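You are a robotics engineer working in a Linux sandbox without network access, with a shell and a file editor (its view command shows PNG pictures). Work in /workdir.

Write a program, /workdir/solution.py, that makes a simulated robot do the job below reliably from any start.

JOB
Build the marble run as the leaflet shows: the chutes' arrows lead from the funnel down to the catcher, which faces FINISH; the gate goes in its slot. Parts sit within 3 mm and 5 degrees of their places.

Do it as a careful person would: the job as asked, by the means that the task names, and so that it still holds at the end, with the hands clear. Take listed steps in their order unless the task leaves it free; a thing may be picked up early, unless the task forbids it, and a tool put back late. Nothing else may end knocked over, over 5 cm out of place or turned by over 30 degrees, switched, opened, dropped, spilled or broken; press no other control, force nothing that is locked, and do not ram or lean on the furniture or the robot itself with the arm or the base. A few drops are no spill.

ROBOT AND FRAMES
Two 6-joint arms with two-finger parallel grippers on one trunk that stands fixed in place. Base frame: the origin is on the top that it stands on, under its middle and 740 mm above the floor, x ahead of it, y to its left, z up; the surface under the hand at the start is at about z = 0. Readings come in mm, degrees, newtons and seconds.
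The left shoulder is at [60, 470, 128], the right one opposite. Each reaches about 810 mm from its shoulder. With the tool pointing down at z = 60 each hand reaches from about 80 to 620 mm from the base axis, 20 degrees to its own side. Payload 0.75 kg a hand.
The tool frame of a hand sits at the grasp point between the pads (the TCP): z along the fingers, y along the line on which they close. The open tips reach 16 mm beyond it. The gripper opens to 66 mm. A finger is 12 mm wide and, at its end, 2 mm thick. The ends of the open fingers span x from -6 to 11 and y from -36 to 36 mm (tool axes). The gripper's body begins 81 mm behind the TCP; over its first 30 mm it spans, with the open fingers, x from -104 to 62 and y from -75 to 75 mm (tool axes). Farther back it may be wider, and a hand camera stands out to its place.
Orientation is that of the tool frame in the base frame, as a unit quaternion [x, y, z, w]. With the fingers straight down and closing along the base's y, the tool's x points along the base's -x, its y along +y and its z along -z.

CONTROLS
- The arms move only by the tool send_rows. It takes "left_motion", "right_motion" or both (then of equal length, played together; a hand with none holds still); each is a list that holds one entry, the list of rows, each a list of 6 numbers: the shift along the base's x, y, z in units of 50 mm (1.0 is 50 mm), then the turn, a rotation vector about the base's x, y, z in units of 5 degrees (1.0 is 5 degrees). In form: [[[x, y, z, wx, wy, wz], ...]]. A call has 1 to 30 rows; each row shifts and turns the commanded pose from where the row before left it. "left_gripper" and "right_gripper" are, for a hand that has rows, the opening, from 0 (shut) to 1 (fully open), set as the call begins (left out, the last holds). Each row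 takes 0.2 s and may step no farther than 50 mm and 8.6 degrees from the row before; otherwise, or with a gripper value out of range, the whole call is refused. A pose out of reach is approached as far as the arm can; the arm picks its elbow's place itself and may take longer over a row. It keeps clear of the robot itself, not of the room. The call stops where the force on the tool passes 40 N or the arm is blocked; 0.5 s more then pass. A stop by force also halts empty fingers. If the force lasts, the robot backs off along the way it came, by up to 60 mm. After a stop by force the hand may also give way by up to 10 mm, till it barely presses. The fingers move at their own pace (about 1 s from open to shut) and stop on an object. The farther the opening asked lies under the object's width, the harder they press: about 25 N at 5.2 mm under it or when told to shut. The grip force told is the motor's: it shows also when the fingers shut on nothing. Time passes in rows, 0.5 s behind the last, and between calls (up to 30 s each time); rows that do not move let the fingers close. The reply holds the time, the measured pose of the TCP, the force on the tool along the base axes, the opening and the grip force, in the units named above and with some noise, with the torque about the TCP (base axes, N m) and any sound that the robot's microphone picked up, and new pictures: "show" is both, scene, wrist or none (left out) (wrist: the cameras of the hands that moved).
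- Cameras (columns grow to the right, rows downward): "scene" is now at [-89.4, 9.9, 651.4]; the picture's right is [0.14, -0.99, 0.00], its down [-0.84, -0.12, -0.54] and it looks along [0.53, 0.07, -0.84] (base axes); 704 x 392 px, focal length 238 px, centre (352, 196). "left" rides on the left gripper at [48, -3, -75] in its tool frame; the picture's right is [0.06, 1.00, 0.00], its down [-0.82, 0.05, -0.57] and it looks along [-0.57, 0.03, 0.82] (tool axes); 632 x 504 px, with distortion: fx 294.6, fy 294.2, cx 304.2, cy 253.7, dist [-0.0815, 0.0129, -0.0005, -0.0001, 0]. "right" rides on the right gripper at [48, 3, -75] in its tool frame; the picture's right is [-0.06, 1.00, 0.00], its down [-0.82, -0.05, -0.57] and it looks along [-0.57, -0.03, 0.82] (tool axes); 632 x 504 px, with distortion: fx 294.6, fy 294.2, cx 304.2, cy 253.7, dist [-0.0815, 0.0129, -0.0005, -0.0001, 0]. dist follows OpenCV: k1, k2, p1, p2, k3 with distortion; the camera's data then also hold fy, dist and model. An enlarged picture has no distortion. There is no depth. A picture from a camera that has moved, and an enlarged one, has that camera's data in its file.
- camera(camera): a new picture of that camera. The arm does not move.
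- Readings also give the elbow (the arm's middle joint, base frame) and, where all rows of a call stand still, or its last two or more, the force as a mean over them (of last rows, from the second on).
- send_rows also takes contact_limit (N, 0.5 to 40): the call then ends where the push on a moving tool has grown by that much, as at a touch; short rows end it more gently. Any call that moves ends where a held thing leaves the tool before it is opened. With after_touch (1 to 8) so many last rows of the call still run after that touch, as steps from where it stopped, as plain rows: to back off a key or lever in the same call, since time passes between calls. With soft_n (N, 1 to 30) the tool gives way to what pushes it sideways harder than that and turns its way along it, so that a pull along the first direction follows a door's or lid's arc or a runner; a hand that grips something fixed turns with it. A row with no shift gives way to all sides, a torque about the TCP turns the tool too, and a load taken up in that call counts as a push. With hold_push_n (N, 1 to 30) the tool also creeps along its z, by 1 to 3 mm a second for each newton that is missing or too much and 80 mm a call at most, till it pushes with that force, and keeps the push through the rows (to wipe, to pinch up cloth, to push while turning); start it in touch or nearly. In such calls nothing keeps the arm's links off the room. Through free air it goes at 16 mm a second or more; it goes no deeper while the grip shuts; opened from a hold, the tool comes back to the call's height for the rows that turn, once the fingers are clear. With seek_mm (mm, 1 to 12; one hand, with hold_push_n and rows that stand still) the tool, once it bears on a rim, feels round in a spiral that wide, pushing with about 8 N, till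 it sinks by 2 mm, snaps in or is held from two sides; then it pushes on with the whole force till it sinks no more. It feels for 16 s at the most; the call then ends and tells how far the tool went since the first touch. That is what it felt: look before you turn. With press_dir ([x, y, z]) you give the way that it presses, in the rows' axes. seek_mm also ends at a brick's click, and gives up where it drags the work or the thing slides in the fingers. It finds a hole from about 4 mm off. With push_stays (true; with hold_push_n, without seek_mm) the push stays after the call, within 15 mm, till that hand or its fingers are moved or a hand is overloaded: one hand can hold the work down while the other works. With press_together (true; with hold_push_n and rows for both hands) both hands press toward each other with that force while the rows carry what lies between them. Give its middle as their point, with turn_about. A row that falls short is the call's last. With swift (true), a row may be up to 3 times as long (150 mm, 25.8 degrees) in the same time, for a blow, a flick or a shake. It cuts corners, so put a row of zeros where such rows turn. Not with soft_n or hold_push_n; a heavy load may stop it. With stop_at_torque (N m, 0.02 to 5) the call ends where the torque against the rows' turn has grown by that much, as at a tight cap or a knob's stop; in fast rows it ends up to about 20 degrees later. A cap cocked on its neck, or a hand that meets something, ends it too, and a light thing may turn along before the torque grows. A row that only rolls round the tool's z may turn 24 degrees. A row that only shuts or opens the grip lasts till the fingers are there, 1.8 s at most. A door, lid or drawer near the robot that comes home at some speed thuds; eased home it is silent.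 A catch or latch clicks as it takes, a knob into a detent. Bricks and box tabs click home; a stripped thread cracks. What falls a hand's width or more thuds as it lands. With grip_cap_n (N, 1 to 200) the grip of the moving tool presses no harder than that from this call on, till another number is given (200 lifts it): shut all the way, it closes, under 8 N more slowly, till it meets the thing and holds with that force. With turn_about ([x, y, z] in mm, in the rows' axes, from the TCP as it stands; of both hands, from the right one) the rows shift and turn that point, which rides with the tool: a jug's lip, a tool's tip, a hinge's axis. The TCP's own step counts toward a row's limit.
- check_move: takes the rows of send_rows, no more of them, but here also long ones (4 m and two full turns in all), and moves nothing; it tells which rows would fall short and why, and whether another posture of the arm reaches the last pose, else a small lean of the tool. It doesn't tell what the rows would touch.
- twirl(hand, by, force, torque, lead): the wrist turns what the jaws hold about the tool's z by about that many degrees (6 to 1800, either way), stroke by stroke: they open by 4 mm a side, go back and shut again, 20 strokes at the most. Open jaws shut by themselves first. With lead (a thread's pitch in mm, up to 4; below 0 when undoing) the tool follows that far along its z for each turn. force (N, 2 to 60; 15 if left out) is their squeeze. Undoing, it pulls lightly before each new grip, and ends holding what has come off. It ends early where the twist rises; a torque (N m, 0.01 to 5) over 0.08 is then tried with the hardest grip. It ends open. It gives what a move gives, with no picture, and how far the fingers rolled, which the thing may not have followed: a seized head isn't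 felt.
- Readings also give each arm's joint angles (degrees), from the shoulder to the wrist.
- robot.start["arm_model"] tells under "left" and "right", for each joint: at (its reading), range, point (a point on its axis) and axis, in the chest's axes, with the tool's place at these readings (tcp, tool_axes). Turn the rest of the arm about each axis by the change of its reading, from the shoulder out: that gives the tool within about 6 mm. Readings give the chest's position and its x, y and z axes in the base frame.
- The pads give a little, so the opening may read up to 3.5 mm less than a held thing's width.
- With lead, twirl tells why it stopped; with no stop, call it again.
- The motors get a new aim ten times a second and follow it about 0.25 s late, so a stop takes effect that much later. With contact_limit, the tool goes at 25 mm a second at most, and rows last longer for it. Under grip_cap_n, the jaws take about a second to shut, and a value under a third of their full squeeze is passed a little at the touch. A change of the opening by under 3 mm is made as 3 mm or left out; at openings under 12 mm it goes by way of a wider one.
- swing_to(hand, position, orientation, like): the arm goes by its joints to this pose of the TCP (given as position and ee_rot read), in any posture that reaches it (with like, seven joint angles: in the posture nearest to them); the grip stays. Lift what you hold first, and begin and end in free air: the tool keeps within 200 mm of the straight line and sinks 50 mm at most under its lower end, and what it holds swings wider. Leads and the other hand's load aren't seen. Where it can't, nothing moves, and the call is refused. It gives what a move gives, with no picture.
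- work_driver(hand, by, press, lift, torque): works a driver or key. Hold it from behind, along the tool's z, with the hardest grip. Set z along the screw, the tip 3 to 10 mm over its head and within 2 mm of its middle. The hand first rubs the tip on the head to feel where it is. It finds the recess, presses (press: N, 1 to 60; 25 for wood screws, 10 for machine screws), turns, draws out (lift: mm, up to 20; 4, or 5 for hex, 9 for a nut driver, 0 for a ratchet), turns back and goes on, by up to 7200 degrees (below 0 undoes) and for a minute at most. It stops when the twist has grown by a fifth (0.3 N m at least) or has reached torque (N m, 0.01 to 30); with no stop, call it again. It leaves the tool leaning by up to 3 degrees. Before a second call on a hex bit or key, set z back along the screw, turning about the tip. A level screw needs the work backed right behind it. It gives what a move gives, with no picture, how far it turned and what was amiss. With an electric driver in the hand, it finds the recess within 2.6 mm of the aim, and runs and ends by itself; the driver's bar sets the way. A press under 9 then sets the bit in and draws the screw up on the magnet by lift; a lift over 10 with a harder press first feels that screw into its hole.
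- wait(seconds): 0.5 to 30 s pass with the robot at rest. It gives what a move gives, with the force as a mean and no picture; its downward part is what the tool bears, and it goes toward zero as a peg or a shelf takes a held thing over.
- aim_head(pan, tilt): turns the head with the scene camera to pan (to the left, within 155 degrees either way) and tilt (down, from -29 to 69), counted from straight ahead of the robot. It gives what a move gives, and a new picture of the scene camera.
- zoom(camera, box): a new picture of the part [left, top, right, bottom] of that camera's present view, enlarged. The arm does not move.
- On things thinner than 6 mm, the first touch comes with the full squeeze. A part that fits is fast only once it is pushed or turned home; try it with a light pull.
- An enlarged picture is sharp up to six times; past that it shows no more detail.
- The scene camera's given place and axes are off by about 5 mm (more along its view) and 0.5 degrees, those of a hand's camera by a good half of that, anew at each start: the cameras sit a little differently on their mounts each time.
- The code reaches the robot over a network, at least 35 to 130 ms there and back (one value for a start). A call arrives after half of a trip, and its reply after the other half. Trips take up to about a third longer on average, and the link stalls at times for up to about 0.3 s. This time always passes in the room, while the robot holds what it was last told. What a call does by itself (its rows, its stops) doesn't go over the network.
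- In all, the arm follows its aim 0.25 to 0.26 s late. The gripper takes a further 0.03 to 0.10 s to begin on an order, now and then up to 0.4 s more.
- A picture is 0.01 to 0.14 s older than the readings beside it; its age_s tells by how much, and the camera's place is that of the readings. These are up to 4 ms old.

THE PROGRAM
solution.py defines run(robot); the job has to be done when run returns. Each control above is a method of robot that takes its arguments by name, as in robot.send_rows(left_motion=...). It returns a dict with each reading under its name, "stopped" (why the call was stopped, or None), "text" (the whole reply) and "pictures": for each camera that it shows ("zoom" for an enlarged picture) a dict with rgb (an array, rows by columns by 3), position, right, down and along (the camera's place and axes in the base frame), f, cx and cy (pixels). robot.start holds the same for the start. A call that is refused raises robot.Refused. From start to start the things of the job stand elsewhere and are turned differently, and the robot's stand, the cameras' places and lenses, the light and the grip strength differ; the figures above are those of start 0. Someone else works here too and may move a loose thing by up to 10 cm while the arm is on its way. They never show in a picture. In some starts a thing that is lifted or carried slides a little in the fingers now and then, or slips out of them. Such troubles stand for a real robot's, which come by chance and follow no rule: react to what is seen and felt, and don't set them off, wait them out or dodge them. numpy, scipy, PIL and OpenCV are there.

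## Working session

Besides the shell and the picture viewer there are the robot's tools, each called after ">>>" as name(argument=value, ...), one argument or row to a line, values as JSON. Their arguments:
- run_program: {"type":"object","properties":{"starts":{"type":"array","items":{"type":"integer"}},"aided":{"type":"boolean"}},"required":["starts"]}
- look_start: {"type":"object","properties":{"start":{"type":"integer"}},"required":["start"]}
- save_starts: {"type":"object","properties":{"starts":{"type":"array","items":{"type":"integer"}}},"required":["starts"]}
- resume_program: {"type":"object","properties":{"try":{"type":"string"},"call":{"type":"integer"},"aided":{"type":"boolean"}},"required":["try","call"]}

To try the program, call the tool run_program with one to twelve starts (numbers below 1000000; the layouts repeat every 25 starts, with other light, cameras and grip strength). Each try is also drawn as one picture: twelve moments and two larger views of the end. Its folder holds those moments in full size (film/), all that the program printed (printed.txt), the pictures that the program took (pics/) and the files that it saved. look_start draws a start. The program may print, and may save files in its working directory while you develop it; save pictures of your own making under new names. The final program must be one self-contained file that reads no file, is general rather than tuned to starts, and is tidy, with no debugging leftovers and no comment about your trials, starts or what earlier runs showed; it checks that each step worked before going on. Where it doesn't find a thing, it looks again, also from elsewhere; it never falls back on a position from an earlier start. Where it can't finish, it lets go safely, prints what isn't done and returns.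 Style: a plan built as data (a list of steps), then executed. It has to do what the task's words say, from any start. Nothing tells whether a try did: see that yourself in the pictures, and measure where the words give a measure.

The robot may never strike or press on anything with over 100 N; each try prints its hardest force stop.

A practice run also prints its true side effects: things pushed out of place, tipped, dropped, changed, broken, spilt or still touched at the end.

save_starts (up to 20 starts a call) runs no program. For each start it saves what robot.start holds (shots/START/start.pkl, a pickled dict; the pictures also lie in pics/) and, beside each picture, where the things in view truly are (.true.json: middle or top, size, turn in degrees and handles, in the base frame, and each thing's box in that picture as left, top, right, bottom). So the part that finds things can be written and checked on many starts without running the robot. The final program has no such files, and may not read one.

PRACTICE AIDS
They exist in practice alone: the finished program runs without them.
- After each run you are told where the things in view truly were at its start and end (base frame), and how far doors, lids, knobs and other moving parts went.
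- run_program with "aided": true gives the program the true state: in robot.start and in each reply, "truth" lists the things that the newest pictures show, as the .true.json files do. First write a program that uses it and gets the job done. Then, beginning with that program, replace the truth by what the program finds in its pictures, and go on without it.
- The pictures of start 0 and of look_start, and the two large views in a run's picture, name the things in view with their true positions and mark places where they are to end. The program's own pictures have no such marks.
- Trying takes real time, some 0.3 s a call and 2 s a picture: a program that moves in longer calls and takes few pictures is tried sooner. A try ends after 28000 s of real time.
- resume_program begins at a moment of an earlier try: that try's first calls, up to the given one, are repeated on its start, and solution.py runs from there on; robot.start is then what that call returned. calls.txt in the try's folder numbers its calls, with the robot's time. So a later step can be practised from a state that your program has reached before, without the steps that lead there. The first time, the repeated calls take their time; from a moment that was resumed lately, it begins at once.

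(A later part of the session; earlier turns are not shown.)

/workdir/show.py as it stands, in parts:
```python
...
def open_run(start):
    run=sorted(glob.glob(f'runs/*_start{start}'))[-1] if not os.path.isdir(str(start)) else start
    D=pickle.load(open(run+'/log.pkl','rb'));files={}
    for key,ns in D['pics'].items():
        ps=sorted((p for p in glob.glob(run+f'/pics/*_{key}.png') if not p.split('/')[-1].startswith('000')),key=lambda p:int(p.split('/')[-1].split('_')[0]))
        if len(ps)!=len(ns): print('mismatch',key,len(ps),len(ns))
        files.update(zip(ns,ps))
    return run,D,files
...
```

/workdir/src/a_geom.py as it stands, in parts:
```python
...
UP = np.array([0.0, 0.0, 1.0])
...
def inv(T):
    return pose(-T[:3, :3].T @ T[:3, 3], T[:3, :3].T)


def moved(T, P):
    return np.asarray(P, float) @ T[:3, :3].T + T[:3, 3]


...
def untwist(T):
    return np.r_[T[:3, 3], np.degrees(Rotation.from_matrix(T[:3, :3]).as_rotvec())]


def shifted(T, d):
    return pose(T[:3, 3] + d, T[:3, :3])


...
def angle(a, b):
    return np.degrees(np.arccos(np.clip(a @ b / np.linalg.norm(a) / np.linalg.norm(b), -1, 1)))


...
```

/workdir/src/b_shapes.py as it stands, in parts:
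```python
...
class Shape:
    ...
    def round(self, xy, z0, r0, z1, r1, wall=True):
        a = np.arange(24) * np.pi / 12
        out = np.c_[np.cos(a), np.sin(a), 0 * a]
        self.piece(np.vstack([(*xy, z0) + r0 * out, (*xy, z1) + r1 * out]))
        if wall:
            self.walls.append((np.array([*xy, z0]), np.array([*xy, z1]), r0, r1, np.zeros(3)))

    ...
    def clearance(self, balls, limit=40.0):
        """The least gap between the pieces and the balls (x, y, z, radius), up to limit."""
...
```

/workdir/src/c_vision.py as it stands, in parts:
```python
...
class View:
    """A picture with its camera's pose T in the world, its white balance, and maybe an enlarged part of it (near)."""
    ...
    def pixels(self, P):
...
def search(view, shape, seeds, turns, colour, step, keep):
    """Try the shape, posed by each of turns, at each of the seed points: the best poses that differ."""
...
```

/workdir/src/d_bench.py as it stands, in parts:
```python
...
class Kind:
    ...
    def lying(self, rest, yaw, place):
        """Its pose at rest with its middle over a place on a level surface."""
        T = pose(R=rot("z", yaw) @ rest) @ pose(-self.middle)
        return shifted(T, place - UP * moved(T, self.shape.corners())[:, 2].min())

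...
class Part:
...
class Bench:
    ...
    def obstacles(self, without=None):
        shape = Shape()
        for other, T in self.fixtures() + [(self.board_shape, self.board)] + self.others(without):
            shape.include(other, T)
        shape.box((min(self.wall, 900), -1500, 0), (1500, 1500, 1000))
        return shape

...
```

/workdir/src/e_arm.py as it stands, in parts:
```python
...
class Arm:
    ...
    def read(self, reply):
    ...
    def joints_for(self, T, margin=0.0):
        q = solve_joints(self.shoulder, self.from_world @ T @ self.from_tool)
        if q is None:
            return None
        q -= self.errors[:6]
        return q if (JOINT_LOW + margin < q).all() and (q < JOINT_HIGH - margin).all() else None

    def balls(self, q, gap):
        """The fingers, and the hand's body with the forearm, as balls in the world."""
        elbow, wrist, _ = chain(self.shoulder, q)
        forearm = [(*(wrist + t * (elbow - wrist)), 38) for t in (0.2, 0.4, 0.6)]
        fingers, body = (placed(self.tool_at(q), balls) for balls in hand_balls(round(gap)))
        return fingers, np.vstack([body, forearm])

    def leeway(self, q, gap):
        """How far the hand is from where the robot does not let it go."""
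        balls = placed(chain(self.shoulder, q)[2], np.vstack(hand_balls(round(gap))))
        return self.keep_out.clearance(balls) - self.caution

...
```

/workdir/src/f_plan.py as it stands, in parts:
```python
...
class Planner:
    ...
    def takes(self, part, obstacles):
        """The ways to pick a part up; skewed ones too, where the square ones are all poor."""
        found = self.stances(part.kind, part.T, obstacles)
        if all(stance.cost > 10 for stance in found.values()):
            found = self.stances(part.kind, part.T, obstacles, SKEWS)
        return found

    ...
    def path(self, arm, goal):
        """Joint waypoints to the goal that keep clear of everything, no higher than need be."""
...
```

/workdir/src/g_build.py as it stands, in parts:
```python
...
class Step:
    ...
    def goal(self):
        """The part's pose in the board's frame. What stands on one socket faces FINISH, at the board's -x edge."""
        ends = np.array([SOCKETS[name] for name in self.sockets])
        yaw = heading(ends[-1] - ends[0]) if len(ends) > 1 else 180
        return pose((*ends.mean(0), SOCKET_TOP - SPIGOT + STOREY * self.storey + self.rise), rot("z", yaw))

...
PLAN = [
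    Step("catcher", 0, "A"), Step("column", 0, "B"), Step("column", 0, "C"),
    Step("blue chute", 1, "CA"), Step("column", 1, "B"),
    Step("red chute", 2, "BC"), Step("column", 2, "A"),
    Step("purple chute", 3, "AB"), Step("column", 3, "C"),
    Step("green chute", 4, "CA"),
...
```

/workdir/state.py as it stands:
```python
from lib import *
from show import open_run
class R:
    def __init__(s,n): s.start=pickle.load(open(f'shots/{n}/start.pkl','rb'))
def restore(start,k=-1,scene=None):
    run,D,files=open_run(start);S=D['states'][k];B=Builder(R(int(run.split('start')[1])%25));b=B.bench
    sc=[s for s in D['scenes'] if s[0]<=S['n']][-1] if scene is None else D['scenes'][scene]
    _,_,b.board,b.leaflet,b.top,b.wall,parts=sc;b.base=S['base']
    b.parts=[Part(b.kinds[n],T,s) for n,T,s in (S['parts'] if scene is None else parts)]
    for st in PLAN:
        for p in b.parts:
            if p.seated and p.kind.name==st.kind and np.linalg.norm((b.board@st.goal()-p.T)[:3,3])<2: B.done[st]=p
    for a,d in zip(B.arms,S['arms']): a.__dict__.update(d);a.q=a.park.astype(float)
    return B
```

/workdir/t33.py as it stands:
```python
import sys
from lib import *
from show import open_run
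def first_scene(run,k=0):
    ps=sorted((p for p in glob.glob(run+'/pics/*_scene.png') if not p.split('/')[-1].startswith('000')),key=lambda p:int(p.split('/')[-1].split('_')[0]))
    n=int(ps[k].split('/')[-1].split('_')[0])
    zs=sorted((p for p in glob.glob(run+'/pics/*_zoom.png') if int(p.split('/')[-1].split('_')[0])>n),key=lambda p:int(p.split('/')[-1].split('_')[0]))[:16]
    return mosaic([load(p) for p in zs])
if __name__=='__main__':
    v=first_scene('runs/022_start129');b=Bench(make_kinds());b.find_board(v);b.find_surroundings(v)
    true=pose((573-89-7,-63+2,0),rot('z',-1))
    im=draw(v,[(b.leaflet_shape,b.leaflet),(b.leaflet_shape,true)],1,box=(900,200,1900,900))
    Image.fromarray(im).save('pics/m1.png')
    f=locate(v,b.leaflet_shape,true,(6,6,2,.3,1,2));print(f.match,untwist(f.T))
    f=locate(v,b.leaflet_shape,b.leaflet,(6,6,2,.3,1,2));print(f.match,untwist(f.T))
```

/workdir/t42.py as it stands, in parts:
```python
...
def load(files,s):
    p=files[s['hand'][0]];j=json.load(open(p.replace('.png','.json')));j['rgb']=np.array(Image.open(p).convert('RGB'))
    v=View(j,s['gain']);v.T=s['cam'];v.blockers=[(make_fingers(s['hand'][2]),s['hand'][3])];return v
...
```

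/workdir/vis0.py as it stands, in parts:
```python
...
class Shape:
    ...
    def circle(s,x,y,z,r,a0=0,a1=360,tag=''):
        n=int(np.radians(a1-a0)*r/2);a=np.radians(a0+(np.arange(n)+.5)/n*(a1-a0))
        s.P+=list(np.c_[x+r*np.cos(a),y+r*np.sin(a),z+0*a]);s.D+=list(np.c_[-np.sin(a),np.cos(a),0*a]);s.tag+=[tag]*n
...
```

View /workdir/pics/m1.png

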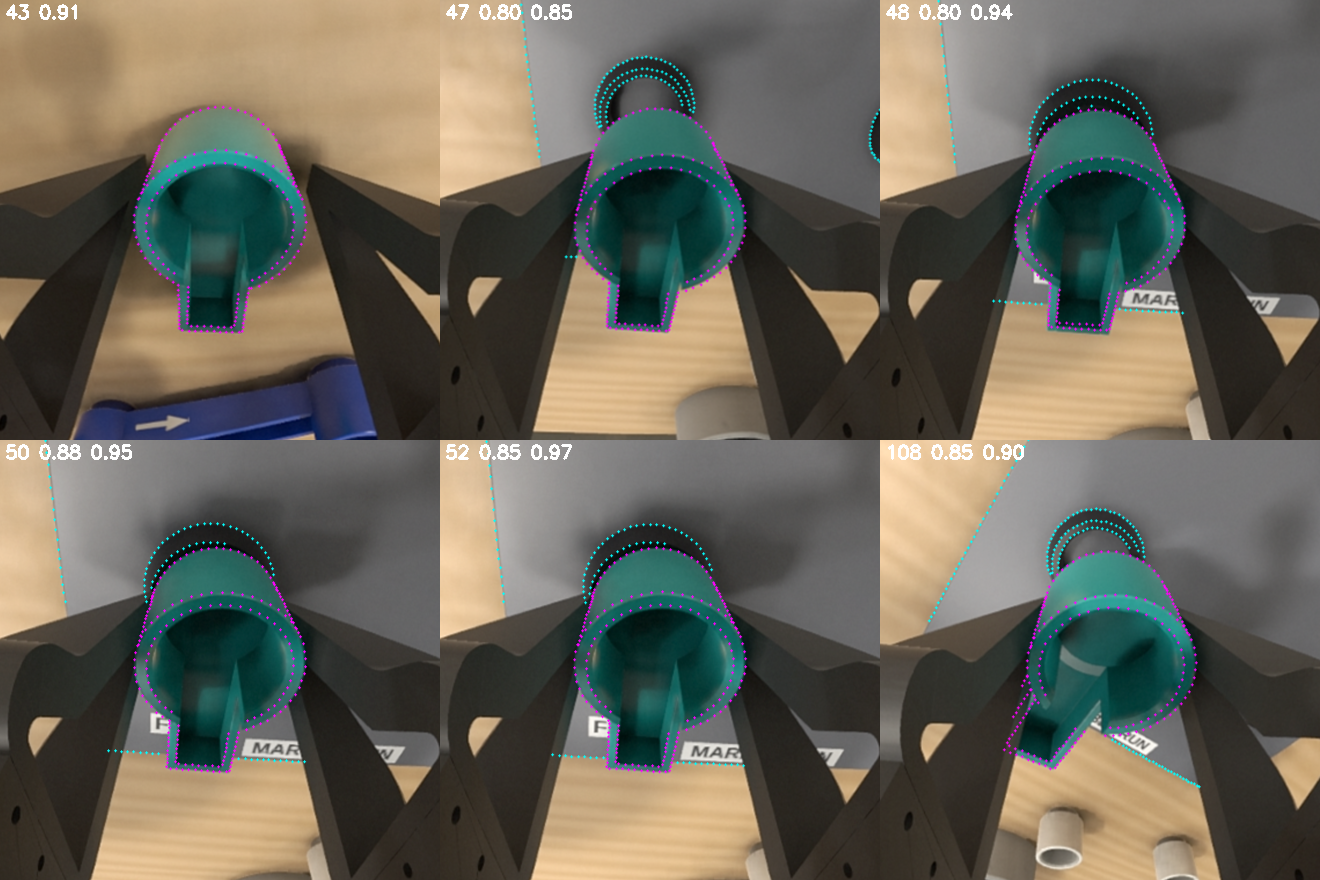

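```bash
cd /workdir && cat > t43.py <<'EOF'
import sys
from lib import *
from show import open_run
np.set_printoptions(precision=1,suppress=True,linewidth=200)
run,D,files=open_run(sys.argv[1]);a,b=map(int,sys.argv[2:4]);step=PLAN[int(sys.argv[4])]
for s in D['sights']:
    n=s['hand'][0]
    f=[f for f in D['fits'] if f['n']==n and f['colour'] is None]
    if a<=n<=b and f:
        P=f[-1]['T']@step.goal()
        print(n,f"{s['match']:.2f} {f[-1]['match']:.2f}",'part in place',untwist(inv(P)@s['T']),'in tool',untwist(inv(s['hand'][3])@s['T'])[:3],'tool in place',untwist(inv(P)@s['hand'][3])[:3],'board',untwist(f[-1]['T']))
EOF
python3 t43.py 149 46 140 0; cat runs/025_start149/pics/050_left.json; cat start0/pics/000_left.json; RAW=1 Z=110 S=440 C=3 python3 show.py 149 48 50 52 58 64 111
```

```text
47 0.80 0.85 part in place [ 1.8  1.8 50.5  0.1  0.7 -3.5] in tool [ 2.6  1.9 28.3] tool in place [ 4.5 -0.4 78.8] board [328.8  36.4   0.1   0.2   0.    0.7]
48 0.79 0.94 part in place [-0.1  0.6 13.6  0.3  0.6  0.2] in tool [ 3.   2.2 28.7] tool in place [ 2.6 -1.6 42.4] board [329.   36.5  -0.1  -0.   -0.3   0.7]
50 0.88 0.95 part in place [-0.   1.4  6.   0.5 -1.3 -0. ] in tool [ 2.6  2.2 28.4] tool in place [ 2.1 -0.8 34.5] board [328.8  36.4  -0.2  -0.1  -0.3   0.7]
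52 0.85 0.97 part in place [-0.3  1.5  6.4  1.1  0.4  0.3] in tool [ 2.6  2.2 28.4] tool in place [ 2.7 -1.  34.7] board [328.7  36.3  -0.2  -0.1  -0.3   0.7]
53 0.83 0.91 part in place [-0.3  2.  20.3  1.1  0.3  0.4] in tool [ 2.6  2.2 28.4] tool in place [ 2.6 -0.5 48.7] board [328.7  36.1   0.4  -0.2  -0.3   0.6]
54 0.84 0.90 part in place [ 2.9  0.1 13.1  0.1  0.1 -0.3] in tool [ 2.6  2.2 28.4] tool in place [ 5.7 -1.9 41.6] board [329.   36.2   0.   -0.1  -0.3   0.6]
55 0.84 0.92 part in place [ 1.1  1.2 13.5  0.1 -0.  -0.1] in tool [ 2.6  2.2 28.4] tool in place [ 3.9 -0.8 42. ] board [329.   36.4  -0.   -0.1  -0.3   0.8]
56 0.85 0.92 part in place [ 1.8 -0.5 11.9 -0.  -0.   0.2] in tool [ 2.6  2.2 28.4] tool in place [ 4.6 -2.5 40.3] board [329.1  36.5  -0.1  -0.   -0.3   0.8]
58 0.86 0.95 part in place [0.1 1.3 6.3 0.8 0.6 0.2] in tool [ 2.6  2.2 28.4] tool in place [ 3.2 -1.  34.6] board [329.1  36.3   0.1  -0.1  -0.4   0.7]
59 0.83 0.88 part in place [-0.3  1.9 22.3  0.8  0.6  0.2] in tool [ 2.6  2.2 28.4] tool in place [ 2.8 -0.4 50.6] board [329.2  36.4   0.4  -0.1  -0.4   0.7]
60 0.85 0.95 part in place [-0.1  0.6 11.  -0.1 -0.1  0.1] in tool [ 2.6  2.2 28.4] tool in place [ 2.7 -1.3 39.5] board [328.9  36.3   0.4  -0.2  -0.3   0.8]
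61 0.84 0.94 part in place [-1.1  2.1 16.1  0.4  0.3  0.2] in tool [ 2.6  2.2 28.4] tool in place [ 1.8 -0.  44.5] board [329.2  36.3   0.3  -0.2  -0.4   0.8]
62 0.85 0.94 part in place [-1.2  0.2 12.8  0.2  0.1 -0.4] in tool [ 2.6  2.2 28.4] tool in place [ 1.6 -1.9 41.2] board [328.8  36.5   0.3  -0.2  -0.3   0.7]
64 0.86 0.97 part in place [-1.7  0.7  6.2  0.7  0.1  0. ] in tool [ 2.5  2.2 28.5] tool in place [ 1.1 -1.6 34.6] board [329.   36.5  -0.2  -0.1  -0.3   0.8]
65 0.84 0.94 part in place [-1.7  0.1 20.3  0.5 -0.1 -0. ] in tool [ 2.5  2.2 28.5] tool in place [ 1.  -2.1 48.8] board [329.2  36.2   0.3  -0.2  -0.4   0.7]
66 0.86 0.90 part in place [ 2.6 -1.6 11.8  0.2 -0.1 -0.1] in tool [ 2.6  2.2 28.4] tool in place [ 5.3 -3.7 40.2] board [329.   36.5  -0.2  -0.1  -0.3   0.8]
67 0.85 0.87 part in place [ 2.   0.  13.3  0.2 -0.   0. ] in tool [ 2.6  2.2 28.4] tool in place [ 4.8 -2.1 41.8] board [328.8  36.4   0.2  -0.1  -0.3   0.7]
69 0.86 0.94 part in place [0.2 1.2 6.2 0.5 0.6 0.2] in tool [ 2.6  2.2 28.4] tool in place [ 3.3 -1.  34.6] board [329.1  36.3   0.1  -0.1  -0.3   0.7]
71 0.86 0.97 part in place [-0.4  1.9  8.1  0.8  0.6  0.2] in tool [ 2.6  2.2 28.4] tool in place [ 2.7 -0.4 36.5] board [328.9  36.    0.2  -0.2  -0.4   0.6]
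72 0.83 0.91 part in place [-1.2  2.7 23.4  0.5  0.5  0.2] in tool [ 2.5  2.2 28.5] tool in place [ 1.9  0.5 51.8] board [329.2  36.3   0.2  -0.1  -0.4   0.8]
73 0.85 0.93 part in place [-2.4 -1.  12.6 -0.  -0.   0. ] in tool [ 2.6  2.2 28.4] tool in place [ 0.4 -3.  41.1] board [329.   36.3   0.3  -0.2  -0.3   0.8]
74 0.85 0.95 part in place [-3.2  0.4 12.2  0.   0.   0. ] in tool [ 2.5  2.2 28.5] tool in place [-0.4 -1.6 40.6] board [328.9  36.1  -0.   -0.2  -0.3   0.8]
76 0.85 0.98 part in place [-1.5  0.8  6.2  0.6  0.5  0.3] in tool [ 2.5  2.2 28.5] tool in place [ 1.5 -1.4 34.6] board [329.1  36.4  -0.   -0.2  -0.3   0.8]
108 0.85 0.90 part in place [-2.6  1.2 51.2  0.7  0.1  6. ] in tool [ 2.9  2.2 29.6] tool in place [ 1.1  0.8 80.8] board [328.7  36.4  -0.2   0.1  -0.1   0.6]
109 0.85 0.97 part in place [ 0.4 -0.3 12.7  0.2  0.3 -0. ] in tool [ 3.   2.1 29.6] tool in place [ 4.1 -0.8 42.2] board [328.8  36.7  -0.4   0.3  -0.2   0.7]
111 0.87 0.96 part in place [-0.3  0.3  4.7  0.2  0.3 -0.1] in tool [ 3.   2.1 29.6] tool in place [ 3.5 -0.2 34.3] board [328.8  36.6  -0.3   0.3  -0.2   0.7]
113 0.86 0.97 part in place [-0.3  0.3  4.7  0.6  0.5 -0.1] in tool [ 3.   2.1 29.6] tool in place [ 3.5 -0.4 34.3] board [328.8  36.5  -0.2   0.2  -0.1   0.7]
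114 0.86 0.94 part in place [-0.8  0.7 19.2  0.5  0.5 -0.1] in tool [ 3.   2.1 29.6] tool in place [ 3.   0.  48.8] board [328.7  36.4  -0.2   0.3  -0.1   0.7]
115 0.84 0.95 part in place [ 2.3 -1.  11.   0.2  0.1 -0.1] in tool [ 3.   2.2 29.6] tool in place [ 6.  -1.6 40.6] board [328.9  36.6  -0.4   0.3  -0.1   0.7]
116 0.85 0.93 part in place [ 0.9  0.8 13.5  0.1  0.1  0.3] in tool [ 3.   2.1 29.6] tool in place [ 4.6  0.4 43.1] board [328.8  36.4  -0.5   0.4  -0.1   0.7]
118 0.87 0.96 part in place [0.  0.2 4.5 0.4 0.2 0.1] in tool [ 3.   2.1 29.6] tool in place [ 3.7 -0.4 34.2] board [328.7  36.3  -0.4   0.3  -0.1   0.7]
120 0.87 0.96 part in place [-0.2  0.3  4.8  0.7  0.5  0.1] in tool [ 3.   2.1 29.6] tool in place [ 3.7 -0.5 34.4] board [328.8  36.3  -0.4   0.2  -0.1   0.7]
121 0.86 0.94 part in place [-1.3  1.6 21.5  0.9  0.6  0.1] in tool [ 3.   2.1 29.6] tool in place [ 2.7  0.7 51.1] board [328.6  36.4   0.1   0.2  -0.1   0.6]
122 0.85 0.98 part in place [-1.9  1.4 14.4  0.5  0.2 -0.2] in tool [ 3.   2.1 29.6] tool in place [ 1.7  0.7 44. ] board [328.8  36.3  -0.4   0.3  -0.1   0.7]
123 0.85 0.95 part in place [-1.4 -0.7 12.3  0.   0.  -0.1] in tool [ 3.   2.1 29.6] tool in place [ 2.2 -1.2 41.9] board [328.8  36.4  -0.3   0.3  -0.1   0.7]
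125 0.86 0.97 part in place [-0.4  0.2  4.6  0.   0.2  0.2] in tool [ 3.   2.1 29.6] tool in place [ 3.3 -0.2 34.2] board [329.   36.6  -0.4   0.3  -0.1   0.7]
127 0.87 0.97 part in place [-0.5 -0.2  4.7  0.5  0.6  0.1] in tool [ 3.   2.1 29.7] tool in place [ 3.4 -0.9 34.4] board [328.8  36.4  -0.3   0.2  -0.2   0.7]
128 0.87 0.93 part in place [-0.4 -0.5 19.5  0.4  0.6  0.1] in tool [ 3.   2.1 29.6] tool in place [ 3.5 -1.2 49.1] board [328.9  36.3  -0.2   0.3  -0.1   0.7]
129 0.85 0.95 part in place [ 2.5 -0.9 13.3  0.1  0.1 -0.2] in tool [ 3.   2.2 29.6] tool in place [ 6.1 -1.4 42.9] board [329.   36.6  -0.3   0.3  -0.1   0.6]
131 0.87 0.97 part in place [ 0.4 -0.4  5.5  0.1  0.2 -0.1] in tool [ 3.   2.1 29.6] tool in place [ 4.1 -0.9 35.1] board [328.9  36.3  -0.3   0.2  -0.1   0.6]
133 0.88 0.97 part in place [-0.3  0.3  4.7  0.7  0.5  0.1] in tool [ 3.   2.1 29.7] tool in place [ 3.6 -0.5 34.3] board [328.8  36.4  -0.2   0.2  -0.1   0.7]
134 0.86 0.95 part in place [ 0.6  0.3 19.6  0.6  0.6  0.1] in tool [ 3.   2.1 29.6] tool in place [ 4.5 -0.5 49.2] board [328.7  36.3  -0.1   0.2  -0.1   0.6]
135 0.85 0.96 part in place [-0.5  1.3 14.1  0.   0.2  0.1] in tool [ 3.   2.1 29.6] tool in place [ 3.1  0.9 43.7] board [328.9  36.5  -0.3   0.3  -0.1   0.7]
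136 0.85 0.97 part in place [-1.9 -0.5 12.1  0.1  0.  -0. ] in tool [ 3.   2.1 29.6] tool in place [ 1.7 -1.  41.7] board [328.9  36.3  -0.1   0.3  -0.1   0.7]
138 0.84 0.97 part in place [-0.6  0.1  4.8 -0.9  1.7  0.4] in tool [ 3.4  2.2 29.5] tool in place [ 3.2 -0.2 34.4] board [328.5  36.3  -0.4   0.2  -0.1   0.6]
140 0.82 0.98 part in place [-0.8 -0.   4.9  0.6  0.9  0.3] in tool [ 3.4  2.2 29.5] tool in place [ 2.6 -1.1 34.5] board [329.   36.3  -0.2   0.2  -0.2   0.7]
{"position": [308.6, 216.8, 293.8], "right": [-0.0608, 0.9981, 0.0085], "down": [0.8214, 0.0452, 0.5686], "along": [0.5671, 0.0416, -0.8226], "f": 294.6, "cx": 304.2, "cy": 253.7, "fy": 294.2, "dist": [-0.0815, 0.0129, -0.0005, -0.0001, 0], "model": "radial", "age_s": 0.041}cat: runs/025_start149/pics/050_left.json: No such file or directory
```

View /workdir/pics/m1.png

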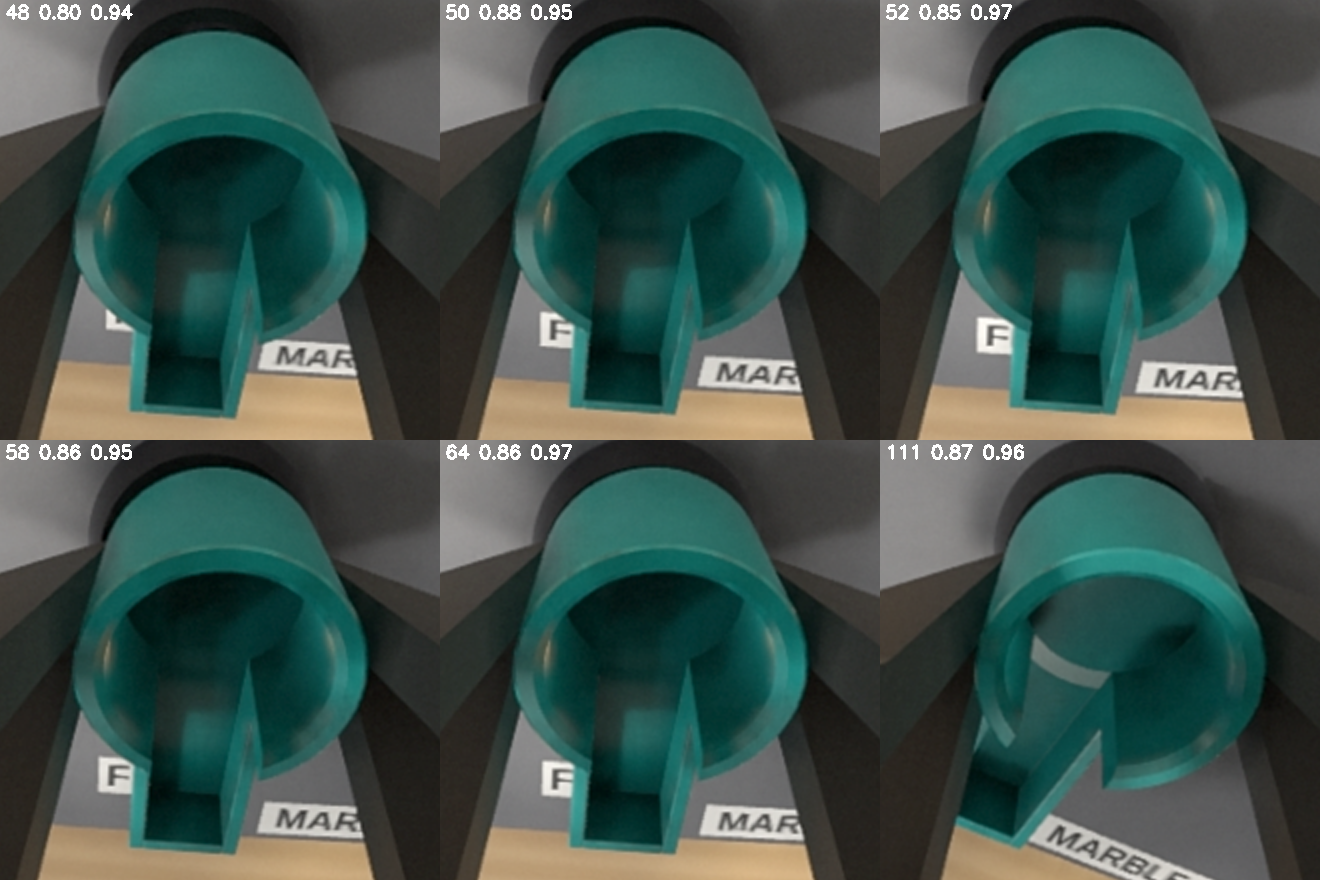

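```bash
cd /workdir && cat runs/025_start149/pics/000_left.json; echo; cat runs/025_start149/pics/000_right.json; echo; for d in runs/02[2-5]_start*; do python3 - $d <<'EOF'
import json,sys,re
d=sys.argv[1];o=d[5:]
log=open(d+'/log.txt').read() if __import__('os').path.exists(d+'/log.txt') else ''
for s in ('left','right'):
    try: j=json.load(open(f'{d}/pics/000_{s}.json'))
    except Exception: continue
    m=re.search(r'calibrated '+s+r' \d+ \[(.*?)\] lens \[(.*?)\]',log)
    e=m.group(1).split() if m else ['?']*17
    o+=f" | {j['f']:.0f} {j['fy']:.0f} {j['cx']:.0f} {j['cy']:.0f} {j['dist'][0]:.3f} {j['model'][:3]} m {' '.join(e[6:9])} l {' '.join(m.group(2).split()) if m else ''}"
print(o)
EOF
done
```

```text
{"position": [290.5, 248.4, 349.3], "right": [-0.0604, 0.9981, 0.0074], "down": [0.8204, 0.0454, 0.57], "along": [0.5687, 0.0405, -0.8216], "f": 294.6, "cx": 304.2, "cy": 253.7, "fy": 294.2, "dist": [-0.0815, 0.0129, -0.0005, -0.0001, 0], "model": "radial", "age_s": 0.052}
{"position": [297.5, -71.6, 290.9], "right": [0.0564, 0.9983, -0.012], "down": [0.8223, -0.0396, 0.5677], "along": [0.5662, -0.0419, -0.8232], "f": 294.6, "cx": 304.2, "cy": 253.7, "fy": 294.2, "dist": [-0.0815, 0.0129, -0.0005, -0.0001, 0], "model": "radial", "age_s": 0.03}
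022_start129 | 295 294 304 254 -0.082 rad m -0.5 -0.8 4.5 l -0.5 -1.2 4.3 | 295 294 304 254 -0.082 rad m -3.6 0.1 -4.2 l -3.6 -0.3 -4.2
022_start138 | 295 294 304 254 -0.082 rad m 0.1 1.5 -4.3 l -0.2 0.8 -3.7 | 295 294 304 254 -0.082 rad m -1. 3.2 4.2 l -0.9 2.7 4.3
022_start139 | 295 294 304 254 -0.082 rad m 0.6 0.1 8.1 l 0.4 -0.4 8. | 295 294 304 254 -0.082 rad m -2.1 -1.4 -2.1 l -2.4 -1.9 -2.
022_start143 | 295 294 304 254 -0.082 rad m 1. 0.9 -3.4 l 0.9 1.2 -4.3 | 295 294 304 254 -0.082 rad m 2.9 -1.5 -0.6 l 2.8 -2.2 -0.4
023_start127 | 295 294 304 254 -0.082 rad m -0.6 0.9 -2.5 l -0.4 1. -3.3 | 295 294 304 254 -0.082 rad m 0.3 -2.3 -0.3 l 0.3 -2.9 -0.1
023_start130 | 295 294 304 254 -0.082 rad m -1.2 -1.9 4.1 l -1.3 -2.4 4.3 | 295 294 304 254 -0.082 rad m 0.1 1.8 5.9 l 0. 1.7 5.4
023_start131 | 295 294 304 254 -0.082 rad m -3.5 3.4 -4.3 l -3.6 3.7 -4.9 | 295 294 304 254 -0.082 rad m -0.4 1.3 3.8 l -0.3 0.6 4.1
023_start133 | 295 294 304 254 -0.082 rad m 0.3 0.4 -1.2 l 0.2 0.3 -1.6 | 295 294 304 254 -0.082 rad m 0.2 -0.5 -3.5 l 0. -1.4 -3.4
023_start134 | 295 294 304 254 -0.082 rad m 1.9 -1.9 5.2 l 1.8 -1.9 5.1 | 295 294 304 254 -0.082 rad m 3. -0.1 0.6 l 2.9 -0.3 0.
023_start140 | 295 294 304 254 -0.082 rad m 1.8 -2.3 -2.7 l 1.5 -2.6 -2.6 | 295 294 304 254 -0.082 rad m -0.1 -1.7 -3.8 l -0.1 -2. -3.6
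023_start154 | 295 294 304 254 -0.082 rad m -3.2 1.4 3.4 l -3. 0.7 3.6 | 295 294 304 254 -0.082 rad m 0.1 -3. -5.4 l 0.2 -3.3 -4.8
023_start163 | 295 294 304 254 -0.082 rad m 3.7 3. 6.7 l 3.3 2.2 7.5 | 295 294 304 254 -0.082 rad m -0.3 0.6 -1.8 l -0.7 0.3 -1.3
024_start131 | 295 294 304 254 -0.082 rad m -3.6 3.4 -4.4 l -3.6 3.7 -4.9 | 295 294 304 254 -0.082 rad m -0.4 1. 3.9 l -0.3 0.6 4.1
024_start135 | 295 294 304 254 -0.082 rad m 1.1 3. 4.3 l 0.9 2.5 4.6 | 295 294 304 254 -0.082 rad m 2. -1.7 4.9 l 1.7 -2.3 5.4
024_start136 | 295 294 304 254 -0.082 rad m -0.2 -3.4 -4.1 l -0.2 -4.1 -3.9 | 295 294 304 254 -0.082 rad m -1.2 -2.6 -0.9 l -1.5 -3. -1.
024_start137 | 295 294 304 254 -0.082 rad m -1.9 -0.7 2.9 l -1.9 -1.7 4. | 295 294 304 254 -0.082 rad m 0.2 1.6 6. l 0.5 0.8 6.5
024_start140 | 295 294 304 254 -0.082 rad m 1.8 -2.7 -2.4 l 1.5 -2.6 -2.6 | 295 294 304 254 -0.082 rad m 0. -1.9 -3.7 l -0.1 -2. -3.6
024_start141 | 295 294 304 254 -0.082 rad m -0.5 -1. -0.6 l -1. -1.8 0.7 | 295 294 304 254 -0.082 rad m 0.3 3.4 -3.8 l 0.5 3.2 -3.4
024_start142 | 295 294 304 254 -0.082 rad m 0.2 1.7 -2. l 0.1 1.3 -1.4 | 295 294 304 254 -0.082 rad m -2.5 -2.8 -7.2 l -2.3 -2.9 -7.9
024_start163 | 295 294 304 254 -0.082 rad m 3.7 2.9 6.8 l 3.3 2.1 7.5 | 295 294 304 254 -0.082 rad m -0.3 0.5 -1.8 l -0.7 0.3 -1.2
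025_start132 | 295 294 304 254 -0.082 rad m -1.8 -4.1 -3.7 l -1.6 -5.1 -3.1 | 295 294 304 254 -0.082 rad m 1. 0.5 0.6 l 0.7 0.5 0.7
025_start144 | 295 294 304 254 -0.082 rad m -0.3 -1.4 -2.3 l -0.7 -2.2 -2. | 295 294 304 254 -0.082 rad m -0.3 1.9 2.8 l -0.3 1.4 2.8
025_start145 | 295 294 304 254 -0.082 rad m 1.3 -1.2 -4.9 l 1.3 -1.4 -5.2 | 295 294 304 254 -0.082 rad m 0.3 -1.6 -6.5 l 0.6 -2. -6.2
025_start146 | 295 294 304 254 -0.082 rad m 1.9 -1.7 4.2 l 2.1 -2.4 4.7 | 295 294 304 254 -0.082 rad m 1.9 0.2 0.8 l 2.2 -0.4 1.2
025_start147 | 295 294 304 254 -0.082 rad m 1.1 -2.4 -0.2 l 1.4 -2.7 -0.6 | 295 294 304 254 -0.082 rad m 2.7 -4.3 -2.7 l 2.5 -4.2 -3.1
025_start148 | 295 294 304 254 -0.082 rad m 0.3 -0.3 2.5 l 0.4 -0.4 2.7 | 295 294 304 254 -0.082 rad m -0.2 0.6 -1.3 l -0.6 -0.4 -0.3
025_start149 | 295 294 304 254 -0.082 rad m -5.1 3.1 -12.3 l -1.8 -0.2 -2.3 | 295 294 304 254 -0.082 rad m -0.9 0.5 -2. l -0.9 0.3 -2.4
025_start150 | 295 294 304 254 -0.082 rad m -2.8 -3.5 -2.9 l -3.1 -3.8 -2.8 | 295 294 304 254 -0.082 rad m 2.6 3.9 -1.5 l 2.4 3.7 -1.5
```

```bash
cd /workdir && sed -n '/^\[ 4[0-3]/p' runs/025_start132/log.txt | cut -c1-130 | tail -22; C=2 python3 show.py 132 42; cat t18.py
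```

```text
[ 42  130s]       fit white 0.23 166 [-1.9  1.5 -0.7  0.5  0.1  1.9]
[ 42  130s]       fit white 0.21 149 [-0.  -0.4  0.1  0.   0.   0.1]
[ 42  130s]       fit white 0.23 168 [-0.8  0.   1.1 -0.  -0.1  0. ]
[ 42  130s]       fit white 0.16 98 [ 0.8 -0.6  0.1 -0.1  0.1  0.1]
[ 42  130s]       fit white 0.24 113 [-0.9 -2.3 -0.2  0.1  0.   0. ]
[ 42  130s]       fit white 0.14 131 [-1.7 -0.5 -0.3  0.1 -0.  -0. ]
[ 42  130s]       fit white 0.13 104 [ 0.  -5.1 -2.   1.6 -0.   0. ]
[ 42  130s]       fit white 0.72 84 [-1.2  4.7  0.8 -1.  -0.1  0. ]
[ 42  130s]       fit white 0.73 88 [-2.  -8.2  1.2  1.   0.1 -0. ]
[ 42  130s]       fit white 0.32 127 [ 0.1 -0.1 -3.4 -0.6  0.6 -0. ]
[ 42  130s]       fit white 0.27 82 [0.1 1.6 2.4 0.6 0.1 0. ]
[ 42  130s]       fit white 0.17 172 [-0.1 -2.4 -0.4 -2.8 -0.1  0. ]
[ 42  130s]       fit white 0.30 114 [-2.1 -2.7  0.6 -0.3 -0.1  1.7]
[ 42  130s]       fit white 0.31 114 [-0.7  0.6 -0.3 -0.1 -0.1 -0. ]
[ 42  130s]       fit white 0.28 108 [-2.2  0.7  0.8  0.2  0.1  0.7]
[ 42  130s]       fit white 0.18 82 [-2.   0.8 -0.   0.2  0.1 -0. ]
[ 42  130s]       fit white 0.23 89 [ 0.2 -1.6  0.2  0.1  0.  -0. ]
[ 42  130s]       fit white 0.13 93 [ 1.6 -1.   0.2 -0.1  0.  -0. ]
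[ 42  130s]   hand search column 6s column(557,-179,21 t90)
[ 42  130s] MOVE catcher(110,-32,19) -> A0 right cost 1.9 (0.8,1.0) lean 10,10 plan 0s
[ 43  140s]       fit teal 0.92 213 [-0.7 -0.8  0.6  0.  -0.5 -0.4]
[ 43  140s]       fit sight catcher 0.92 n 213 
import sys,time
from lib import *
class R:
    def __init__(s,n): s.start=pickle.load(open(f'shots/{n}/start.pkl','rb'))
def setup(n):
    B=Builder(R(n));b=B.bench;things={}
    for c in ('scene','left','right'):
        for x in json.load(open(f'shots/{n}/pics/000_{c}.true.json'))['things']: things[x['name'],tuple(x['centre'])]=x
    ch=[]
    for (name,c),x in things.items():
        k={'tower column':'column','marble catcher':'catcher','start funnel':'funnel','start gate':'gate'}.get(name)
        if k:
            kind=b.kinds[k];b.parts.append(Part(kind,kind.lying(kind.rests[0],x['yaw']+(90 if k=='gate' and 0 else 0),np.array([c[0],c[1],0.]))))
        if name=='marble chute': ch.append(x)
        if name=='marble run board': b.board=pose((c[0],c[1],0))
        if name=='marble run leaflet': b.leaflet=pose((c[0]-89,c[1],0),rot('z',x['yaw']+90))
    if b.board is None: b.board=pose((285,-70,0))
    if b.leaflet is None: b.leaflet=pose((b.board[0,3]+190,-70,0))
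    ch.sort(key=lambda x:-x['centre'][1]);L=sorted(ch[:2],key=lambda x:x['centre'][0]);Rr=sorted(ch[2:],key=lambda x:x['centre'][0])
    for x,col in zip(L+Rr,('blue','purple','red','green')):
        kind=b.kinds[col+' chute'];b.parts.append(Part(kind,kind.lying(kind.rests[0],x['yaw'],np.array([*x['centre'][:2],0.]))))
    b.wall=b.board[0,3]+405
    b.top=ConvexHull([[-150,-750],[b.wall,-750],[b.wall,900],[-150,900]]).equations
    for a in B.arms: a.q=a.park.astype(float)
    return B
def simulate(B,verbose=True):
    out=[];b=B.bench
    for it in range(30):
        if not B.pending(): break
        step=B.pending()[0];t=time.time()
        try:
            m=B.next_move(step);arm=m.arm;arm.gap=m.grip.opening
            for o in B.arms:
                if o is not arm: o.q=o.park.astype(float)
            B.planner.path(arm,m.take.hover);arm.q=m.take.hover;arm.held,arm.hold,arm.gap=m.part,inv(m.grip.T),m.grip.width
            B.planner.path(arm,m.put.hover);arm.q=m.put.hover;arm.held=None
        except Trouble as e: out.append(f'!!{step.kind}:{e}');break
        m.part.T=m.put.T
        if m.final: m.part.seated=True;B.done[step]=m.part
        out.append(f"{m.part.kind.name[:3]}{arm.side[0].upper()}{'' if m.final else '*'}{m.cost:.0f}"+(f'({time.time()-t:.0f}s)' if time.time()-t>6 else '')+('' if m.take.skew==SQUARE else str(m.take.skew)))
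    return ' '.join(out)
if __name__=='__main__':
    print({k:len(v.grips) for k,v in make_kinds().items()})
    for n in map(int,sys.argv[1:]):
        B=setup(n);print(n,B.missing(),simulate(B),flush=True)
```

View /workdir/pics/m1.png

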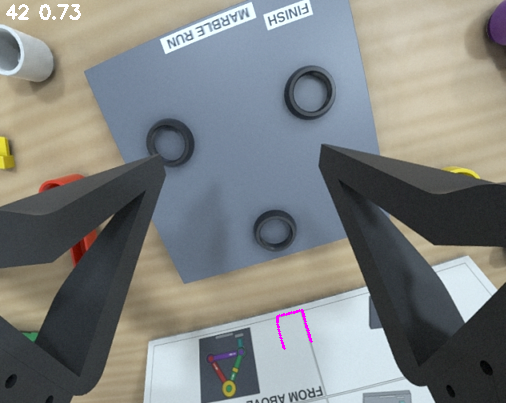

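>>> look_start(
  start=132,
)

```text
clock: 0.0
left_position: [395.9, 469.7, 204.1]
left_ee_rot: [-0.001, 1.0, 0.001, -0.006]
left_contact_force: [-1.1, 0.8, 0.1]
left_wrist_torque: [0.02, 0.0, -0.03]
left_finger_gap: 66.0
left_grip_force: 0.1
left_joint angles: [0.1, -3.8, 0.0, 99.1, -0.1, 85.5, 0.1]
left_elbow: [98.9, 469.9, 431.0]
right_position: [395.7, -470.3, 204.3]
right_ee_rot: [-0.001, 1.0, 0.001, -0.005]
right_contact_force: [-0.5, 0.7, 0.0]
right_wrist_torque: [-0.02, -0.01, 0.03]
right_finger_gap: 66.0
right_grip_force: 0.0
right_joint angles: [-0.1, -3.9, 0.0, 99.1, 0.1, 85.4, -0.3]
right_elbow: [99.1, -470.2, 431.0]
chest position: [0.2, 0.1, 127.9]
chest axes: [[1.0, 0.0, 0.0], [0.0, 1.0, 0.0], [0.0, 0.0, 1.0]]
head pan, tilt: [-26.5, 59.2]
pictures: runs/026_start132/pics/000_scene.png, runs/026_start132/pics/000_right.png, runs/026_start132/pics/000_left.png
```

```bash
cd /workdir && python3 - <<'EOF'
from lib import *
import sys
sys.argv=['x']
exec(open('t33.py').read().split("if __name__")[0])
v=first_scene('runs/025_start132')
im=cv2.resize(v.rgb,None,fx=0.45,fy=0.45,interpolation=cv2.INTER_AREA)
uv=v.pixels(np.array([[124,-583,20.]]))[0]*0.45
cv2.circle(im,tuple(uv.astype(int)),18,(255,0,255),2)
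Image.fromarray(im).save('pics/m1.png');print(v.rgb.shape,uv)
EOF
python3 t18.py 7
```

```text
(1568, 2816, 3) [1079.45  449.9 ]
{'funnel': 31, 'catcher': 63, 'column': 32, 'gate': 48, 'blue chute': 18, 'red chute': 18, 'purple chute': 18, 'green chute': 22}
7 {} catL1 colR1 colR2 bluL1 colR2 redR0 colL2 purL2 !!column:there is no column within reach
```

View /workdir/pics/m1.png

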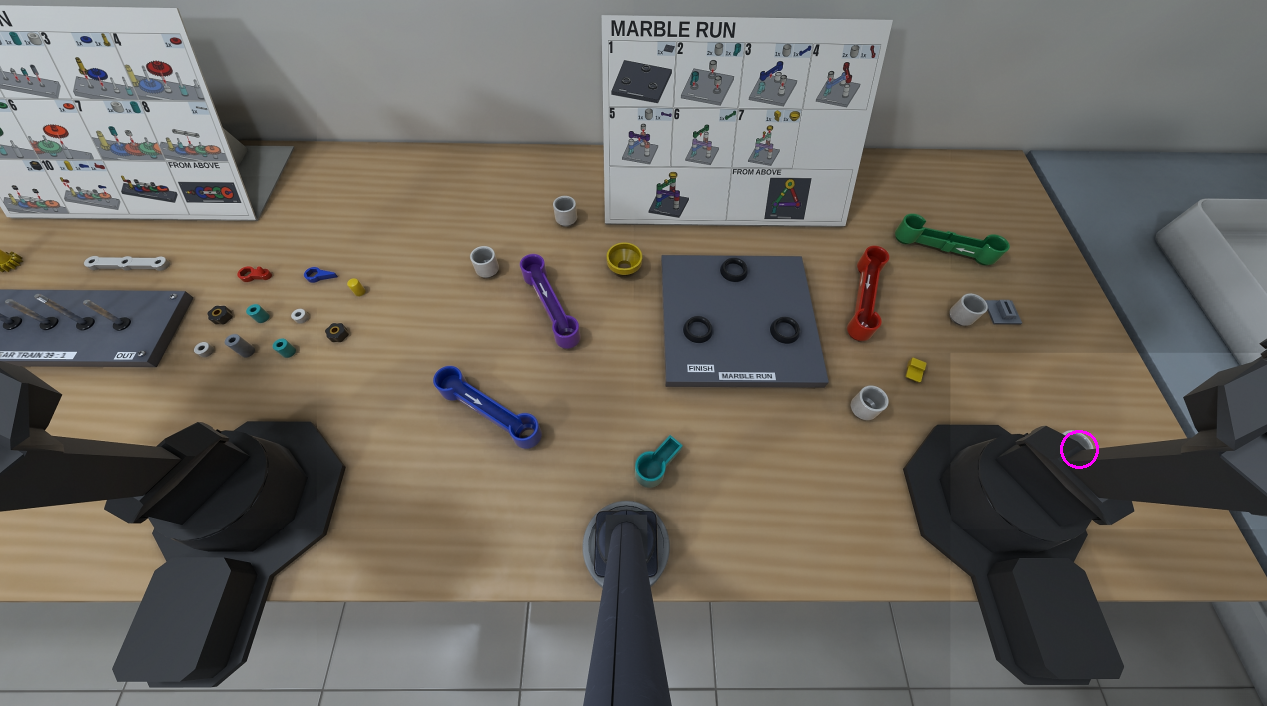

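```bash
cd /workdir && cat > t44.py <<'EOF'
from state import *
np.set_printoptions(precision=1,suppress=True,linewidth=200)
B=restore(132,0,0);b=B.bench;pl=B.planner
k=b.kinds['column'];print(b.base[:3,3],[a.base[:3,3] for a in B.arms])
p=Part(k,k.lying(k.rests[0],0,np.array([124+3.3,-583+9.8,0.])));b.parts.append(p)
ob=b.obstacles(without=p);arm=B.arms[1]
print('dist',np.linalg.norm(moved(inv(arm.base),p.middle)[:2]-arm.shoulder[:2]))
t=pl.takes(p,ob)
for (a,g),s in sorted(t.items(),key=lambda i:i[1].cost)[:8]: print(a.side,g.width,f'{g.oddness:.1f} {s.cost:.1f}',s.q,s.skew,angle(-(s.T@g.T)[:3,2],UP))
rows=[]
for g in k.grips:
    for tw in k.twins:
        tool=p.T@tw@g.T;q=arm.joints_for(tool,3)
        if q is None or tool[2,2]>-.3: continue
        f,body=arm.balls(q,g.opening)
        rows.append((arm.leeway(q,g.opening),ob.clearance(f),ob.clearance(body),g.width,angle(-tool[:3,2],UP),q,arm.joints_for(shifted(tool,48*UP),1) is not None))
for r in sorted(rows,key=lambda r:-min(r[0]+10,r[1],r[2]))[:12]: print('leeway %.1f fingers %.1f body %.1f w %.0f lean %.0f'%r[:5],r[5],r[6])
EOF
python3 t44.py
```

```text
Traceback (most recent call last):
  File "/workdir/t44.py", line 3, in <module>
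    B=restore(132,0,0);b=B.bench;pl=B.planner
  File "/workdir/state.py", line 6, in restore
    run,D,files=open_run(start);S=D['states'][k];B=Builder(R(int(run.split('start')[1])%25));b=B.bench
                ~~~~~~~~^^^^^^^
  File "/workdir/show.py", line 6, in open_run
    D=pickle.load(open(run+'/log.pkl','rb'));files={}
                  ~~~~^^^^^^^^^^^^^^^^^^^^^
FileNotFoundError: [Errno 2] No such file or directory: 'runs/026_start132/log.pkl'
```

```bash
cd /workdir && sed -i "s#run=sorted(glob.glob(f'runs/\*_start{start}'))\[-1\]#run=os.path.dirname(sorted(glob.glob(f'runs/*_start{start}/log.pkl'))[-1])#" show.py && sed -i 's#ls -d runs/\*_start$1 | tail -1#dirname $(ls runs/*_start$1/log.txt | tail -1)#' L && python3 t44.py
```

```text
[7.7 6.8 0.2] [array([ 5.4,  7.8, -0.5]), array([9.9, 5.9, 1. ])]
dist 123.19498107881137
right 3.0 9.0 0.1 [-58.4  -6.5 143.4  -9.6  70.9  -7.1] Skew(aside=0.0, turn=0.0) 30.000000000000004
right 3.0 9.0 1.7 [-66.5 -15.4 148.2  -4.9  65.6  -2.7] Skew(aside=0.0, turn=0.0) 19.999999999999993
right 3.0 9.0 1.9 [-70.9  -6.8 143.8   7.4  70.5  16.1] Skew(aside=0.0, turn=0.0) 30.000000000000004
right 38 0.4 2.1 [-61.4 -13.1 150.   -3.   61.6   1.4] Skew(aside=0.0, turn=0.0) 19.999999999999993
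right 3.0 9.0 2.7 [-56.3 -15.7 148.4  -1.1  65.8   5.5] Skew(aside=0.0, turn=0.0) 19.999999999999993
right 3.0 9.0 3.7 [-51.9  -9.  145.1 -13.6  70.6 166.6] Skew(aside=0.0, turn=0.0) 29.999999999999993
right 3.0 9.0 3.8 [ -70.3   -8.5  144.7    7.8   71.1 -163.4] Skew(aside=0.0, turn=0.0) 29.999999999999993
right 38 1.0 3.8 [-61.1  -4.2 144.9  -3.2  67.7   1.7] Skew(aside=0.0, turn=0.0) 30.000000000000004
leeway 6.1 fingers 15.9 body 34.8 w 3 lean 30 [-51.9  -9.  145.1 -13.6  70.6 166.6] True
leeway 6.2 fingers 15.2 body 40.0 w 3 lean 30 [-51.3  -7.2 144.2 -13.7  69.9 -12.7] True
leeway 5.2 fingers 15.0 body 33.9 w 3 lean 30 [ -70.3   -8.5  144.7    7.8   71.1 -163.4] True
leeway 4.5 fingers 14.4 body 40.0 w 3 lean 30 [-70.9  -6.8 143.8   7.4  70.5  16.1] True
leeway 8.9 fingers 12.7 body 40.0 w 3 lean 30 [-58.4  -6.5 143.4  -9.6  70.9  -7.1] True
leeway 3.3 fingers 12.4 body 37.5 w 3 lean 20 [-62.1 -15.3 148.    2.3  65.4  12.8] True
leeway 3.4 fingers 12.1 body 40.0 w 3 lean 30 [-56.7  -6.6 143.5  -0.9  71.5   4.8] True
leeway 5.1 fingers 12.1 body 40.0 w 3 lean 30 [-65.5  -6.4 143.4  -5.4  71.4  -1.5] True
leeway 3.9 fingers 12.1 body 40.0 w 3 lean 30 [-63.8  -6.3 143.3   3.3  71.2  10.5] True
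leeway 2.0 fingers 17.1 body 40.0 w 3 lean 30 [-77.9  -7.9 145.1  11.4  69.3  21.7] True
leeway 1.7 fingers 17.9 body 40.0 w 3 lean 30 [-44.3  -8.7 145.8 -17.7  68.5 -18.2] True
leeway 1.6 fingers 18.8 body 40.0 w 3 lean 30 [-37.3 -10.8 148.  -21.6  66.8 -23.7] True
```

```bash
cd /workdir && python3 - <<'EOF'
from lib import *
v=View(load('shots/7/pics/000_scene.png'))
uv=v.pixels(np.array([[124,-583,20.]]))[0]
im=cv2.getRectSubPix(v.rgb,(240,160),tuple(map(float,uv)))
Image.fromarray(cv2.resize(im,None,fx=4,fy=4,interpolation=cv2.INTER_CUBIC)).save('pics/m1.png')
import glob
rows=[]
for n in range(25):
    things={}
    for c in ('scene','left','right'):
        for x in json.load(open(f'shots/{n}/pics/000_{c}.true.json'))['things']: things[x['name'],tuple(x['centre'])]=x
    ps=[(nm,c) for nm,c in things if nm in('tower column','marble catcher','start funnel','start gate','marble chute')]
    near=[(nm.split()[1],c[:2],round(np.hypot(c[0]-60,abs(c[1])-470))) for nm,c in ps if abs(c[1])>470 or np.hypot(c[0]-60,abs(c[1])-470)<170]
    print(n,len(ps),near)
EOF
```

```text
0 12 [('funnel', (217.0, 481.0), 157)]
1 12 [('column', (166.0, -375.0), 142), ('column', (476.0, -562.0), 426), ('column', (400.0, -542.0), 348)]
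2 12 [('column', (352.0, 489.0), 293), ('column', (433.0, 556.0), 383)]
3 12 [('column', (63.0, -324.0), 146)]
4 12 [('column', (419.0, -474.0), 359), ('chute', (196.0, -477.0), 136)]
5 12 [('column', (557.0, -497.0), 498), ('column', (140.0, 343.0), 150)]
6 12 [('chute', (404.0, -500.0), 345)]
7 12 [('column', (124.0, -583.0), 130), ('column', (344.0, -523.0), 289), ('chute', (487.0, -541.0), 433)]
8 12 [('column', (438.0, 492.0), 379)]
9 12 [('column', (340.0, -537.0), 288), ('funnel', (470.0, 516.0), 413)]
10 12 [('column', (224.0, 427.0), 170), ('funnel', (399.0, 512.0), 342)]
11 12 [('column', (500.0, -489.0), 440)]
12 12 [('column', (127.0, 325.0), 160)]
13 12 [('column', (-41.0, -388.0), 130), ('catcher', (136.0, 349.0), 143)]
14 12 [('catcher', (235.0, 564.0), 199), ('funnel', (402.0, 541.0), 349)]
15 12 [('column', (425.0, -524.0), 369)]
16 12 [('column', (174.0, -377.0), 147), ('chute', (406.0, -553.0), 356)]
17 12 []
18 12 [('funnel', (477.0, 473.0), 417)]
19 12 [('column', (365.0, 485.0), 305)]
20 12 [('column', (109.0, -311.0), 166)]
21 12 [('column', (85.0, -337.0), 135)]
22 12 [('gate', (222.0, -442.0), 164)]
23 12 []
24 12 [('column', (133.0, -334.0), 154), ('chute', (255.0, 563.0), 216)]
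```

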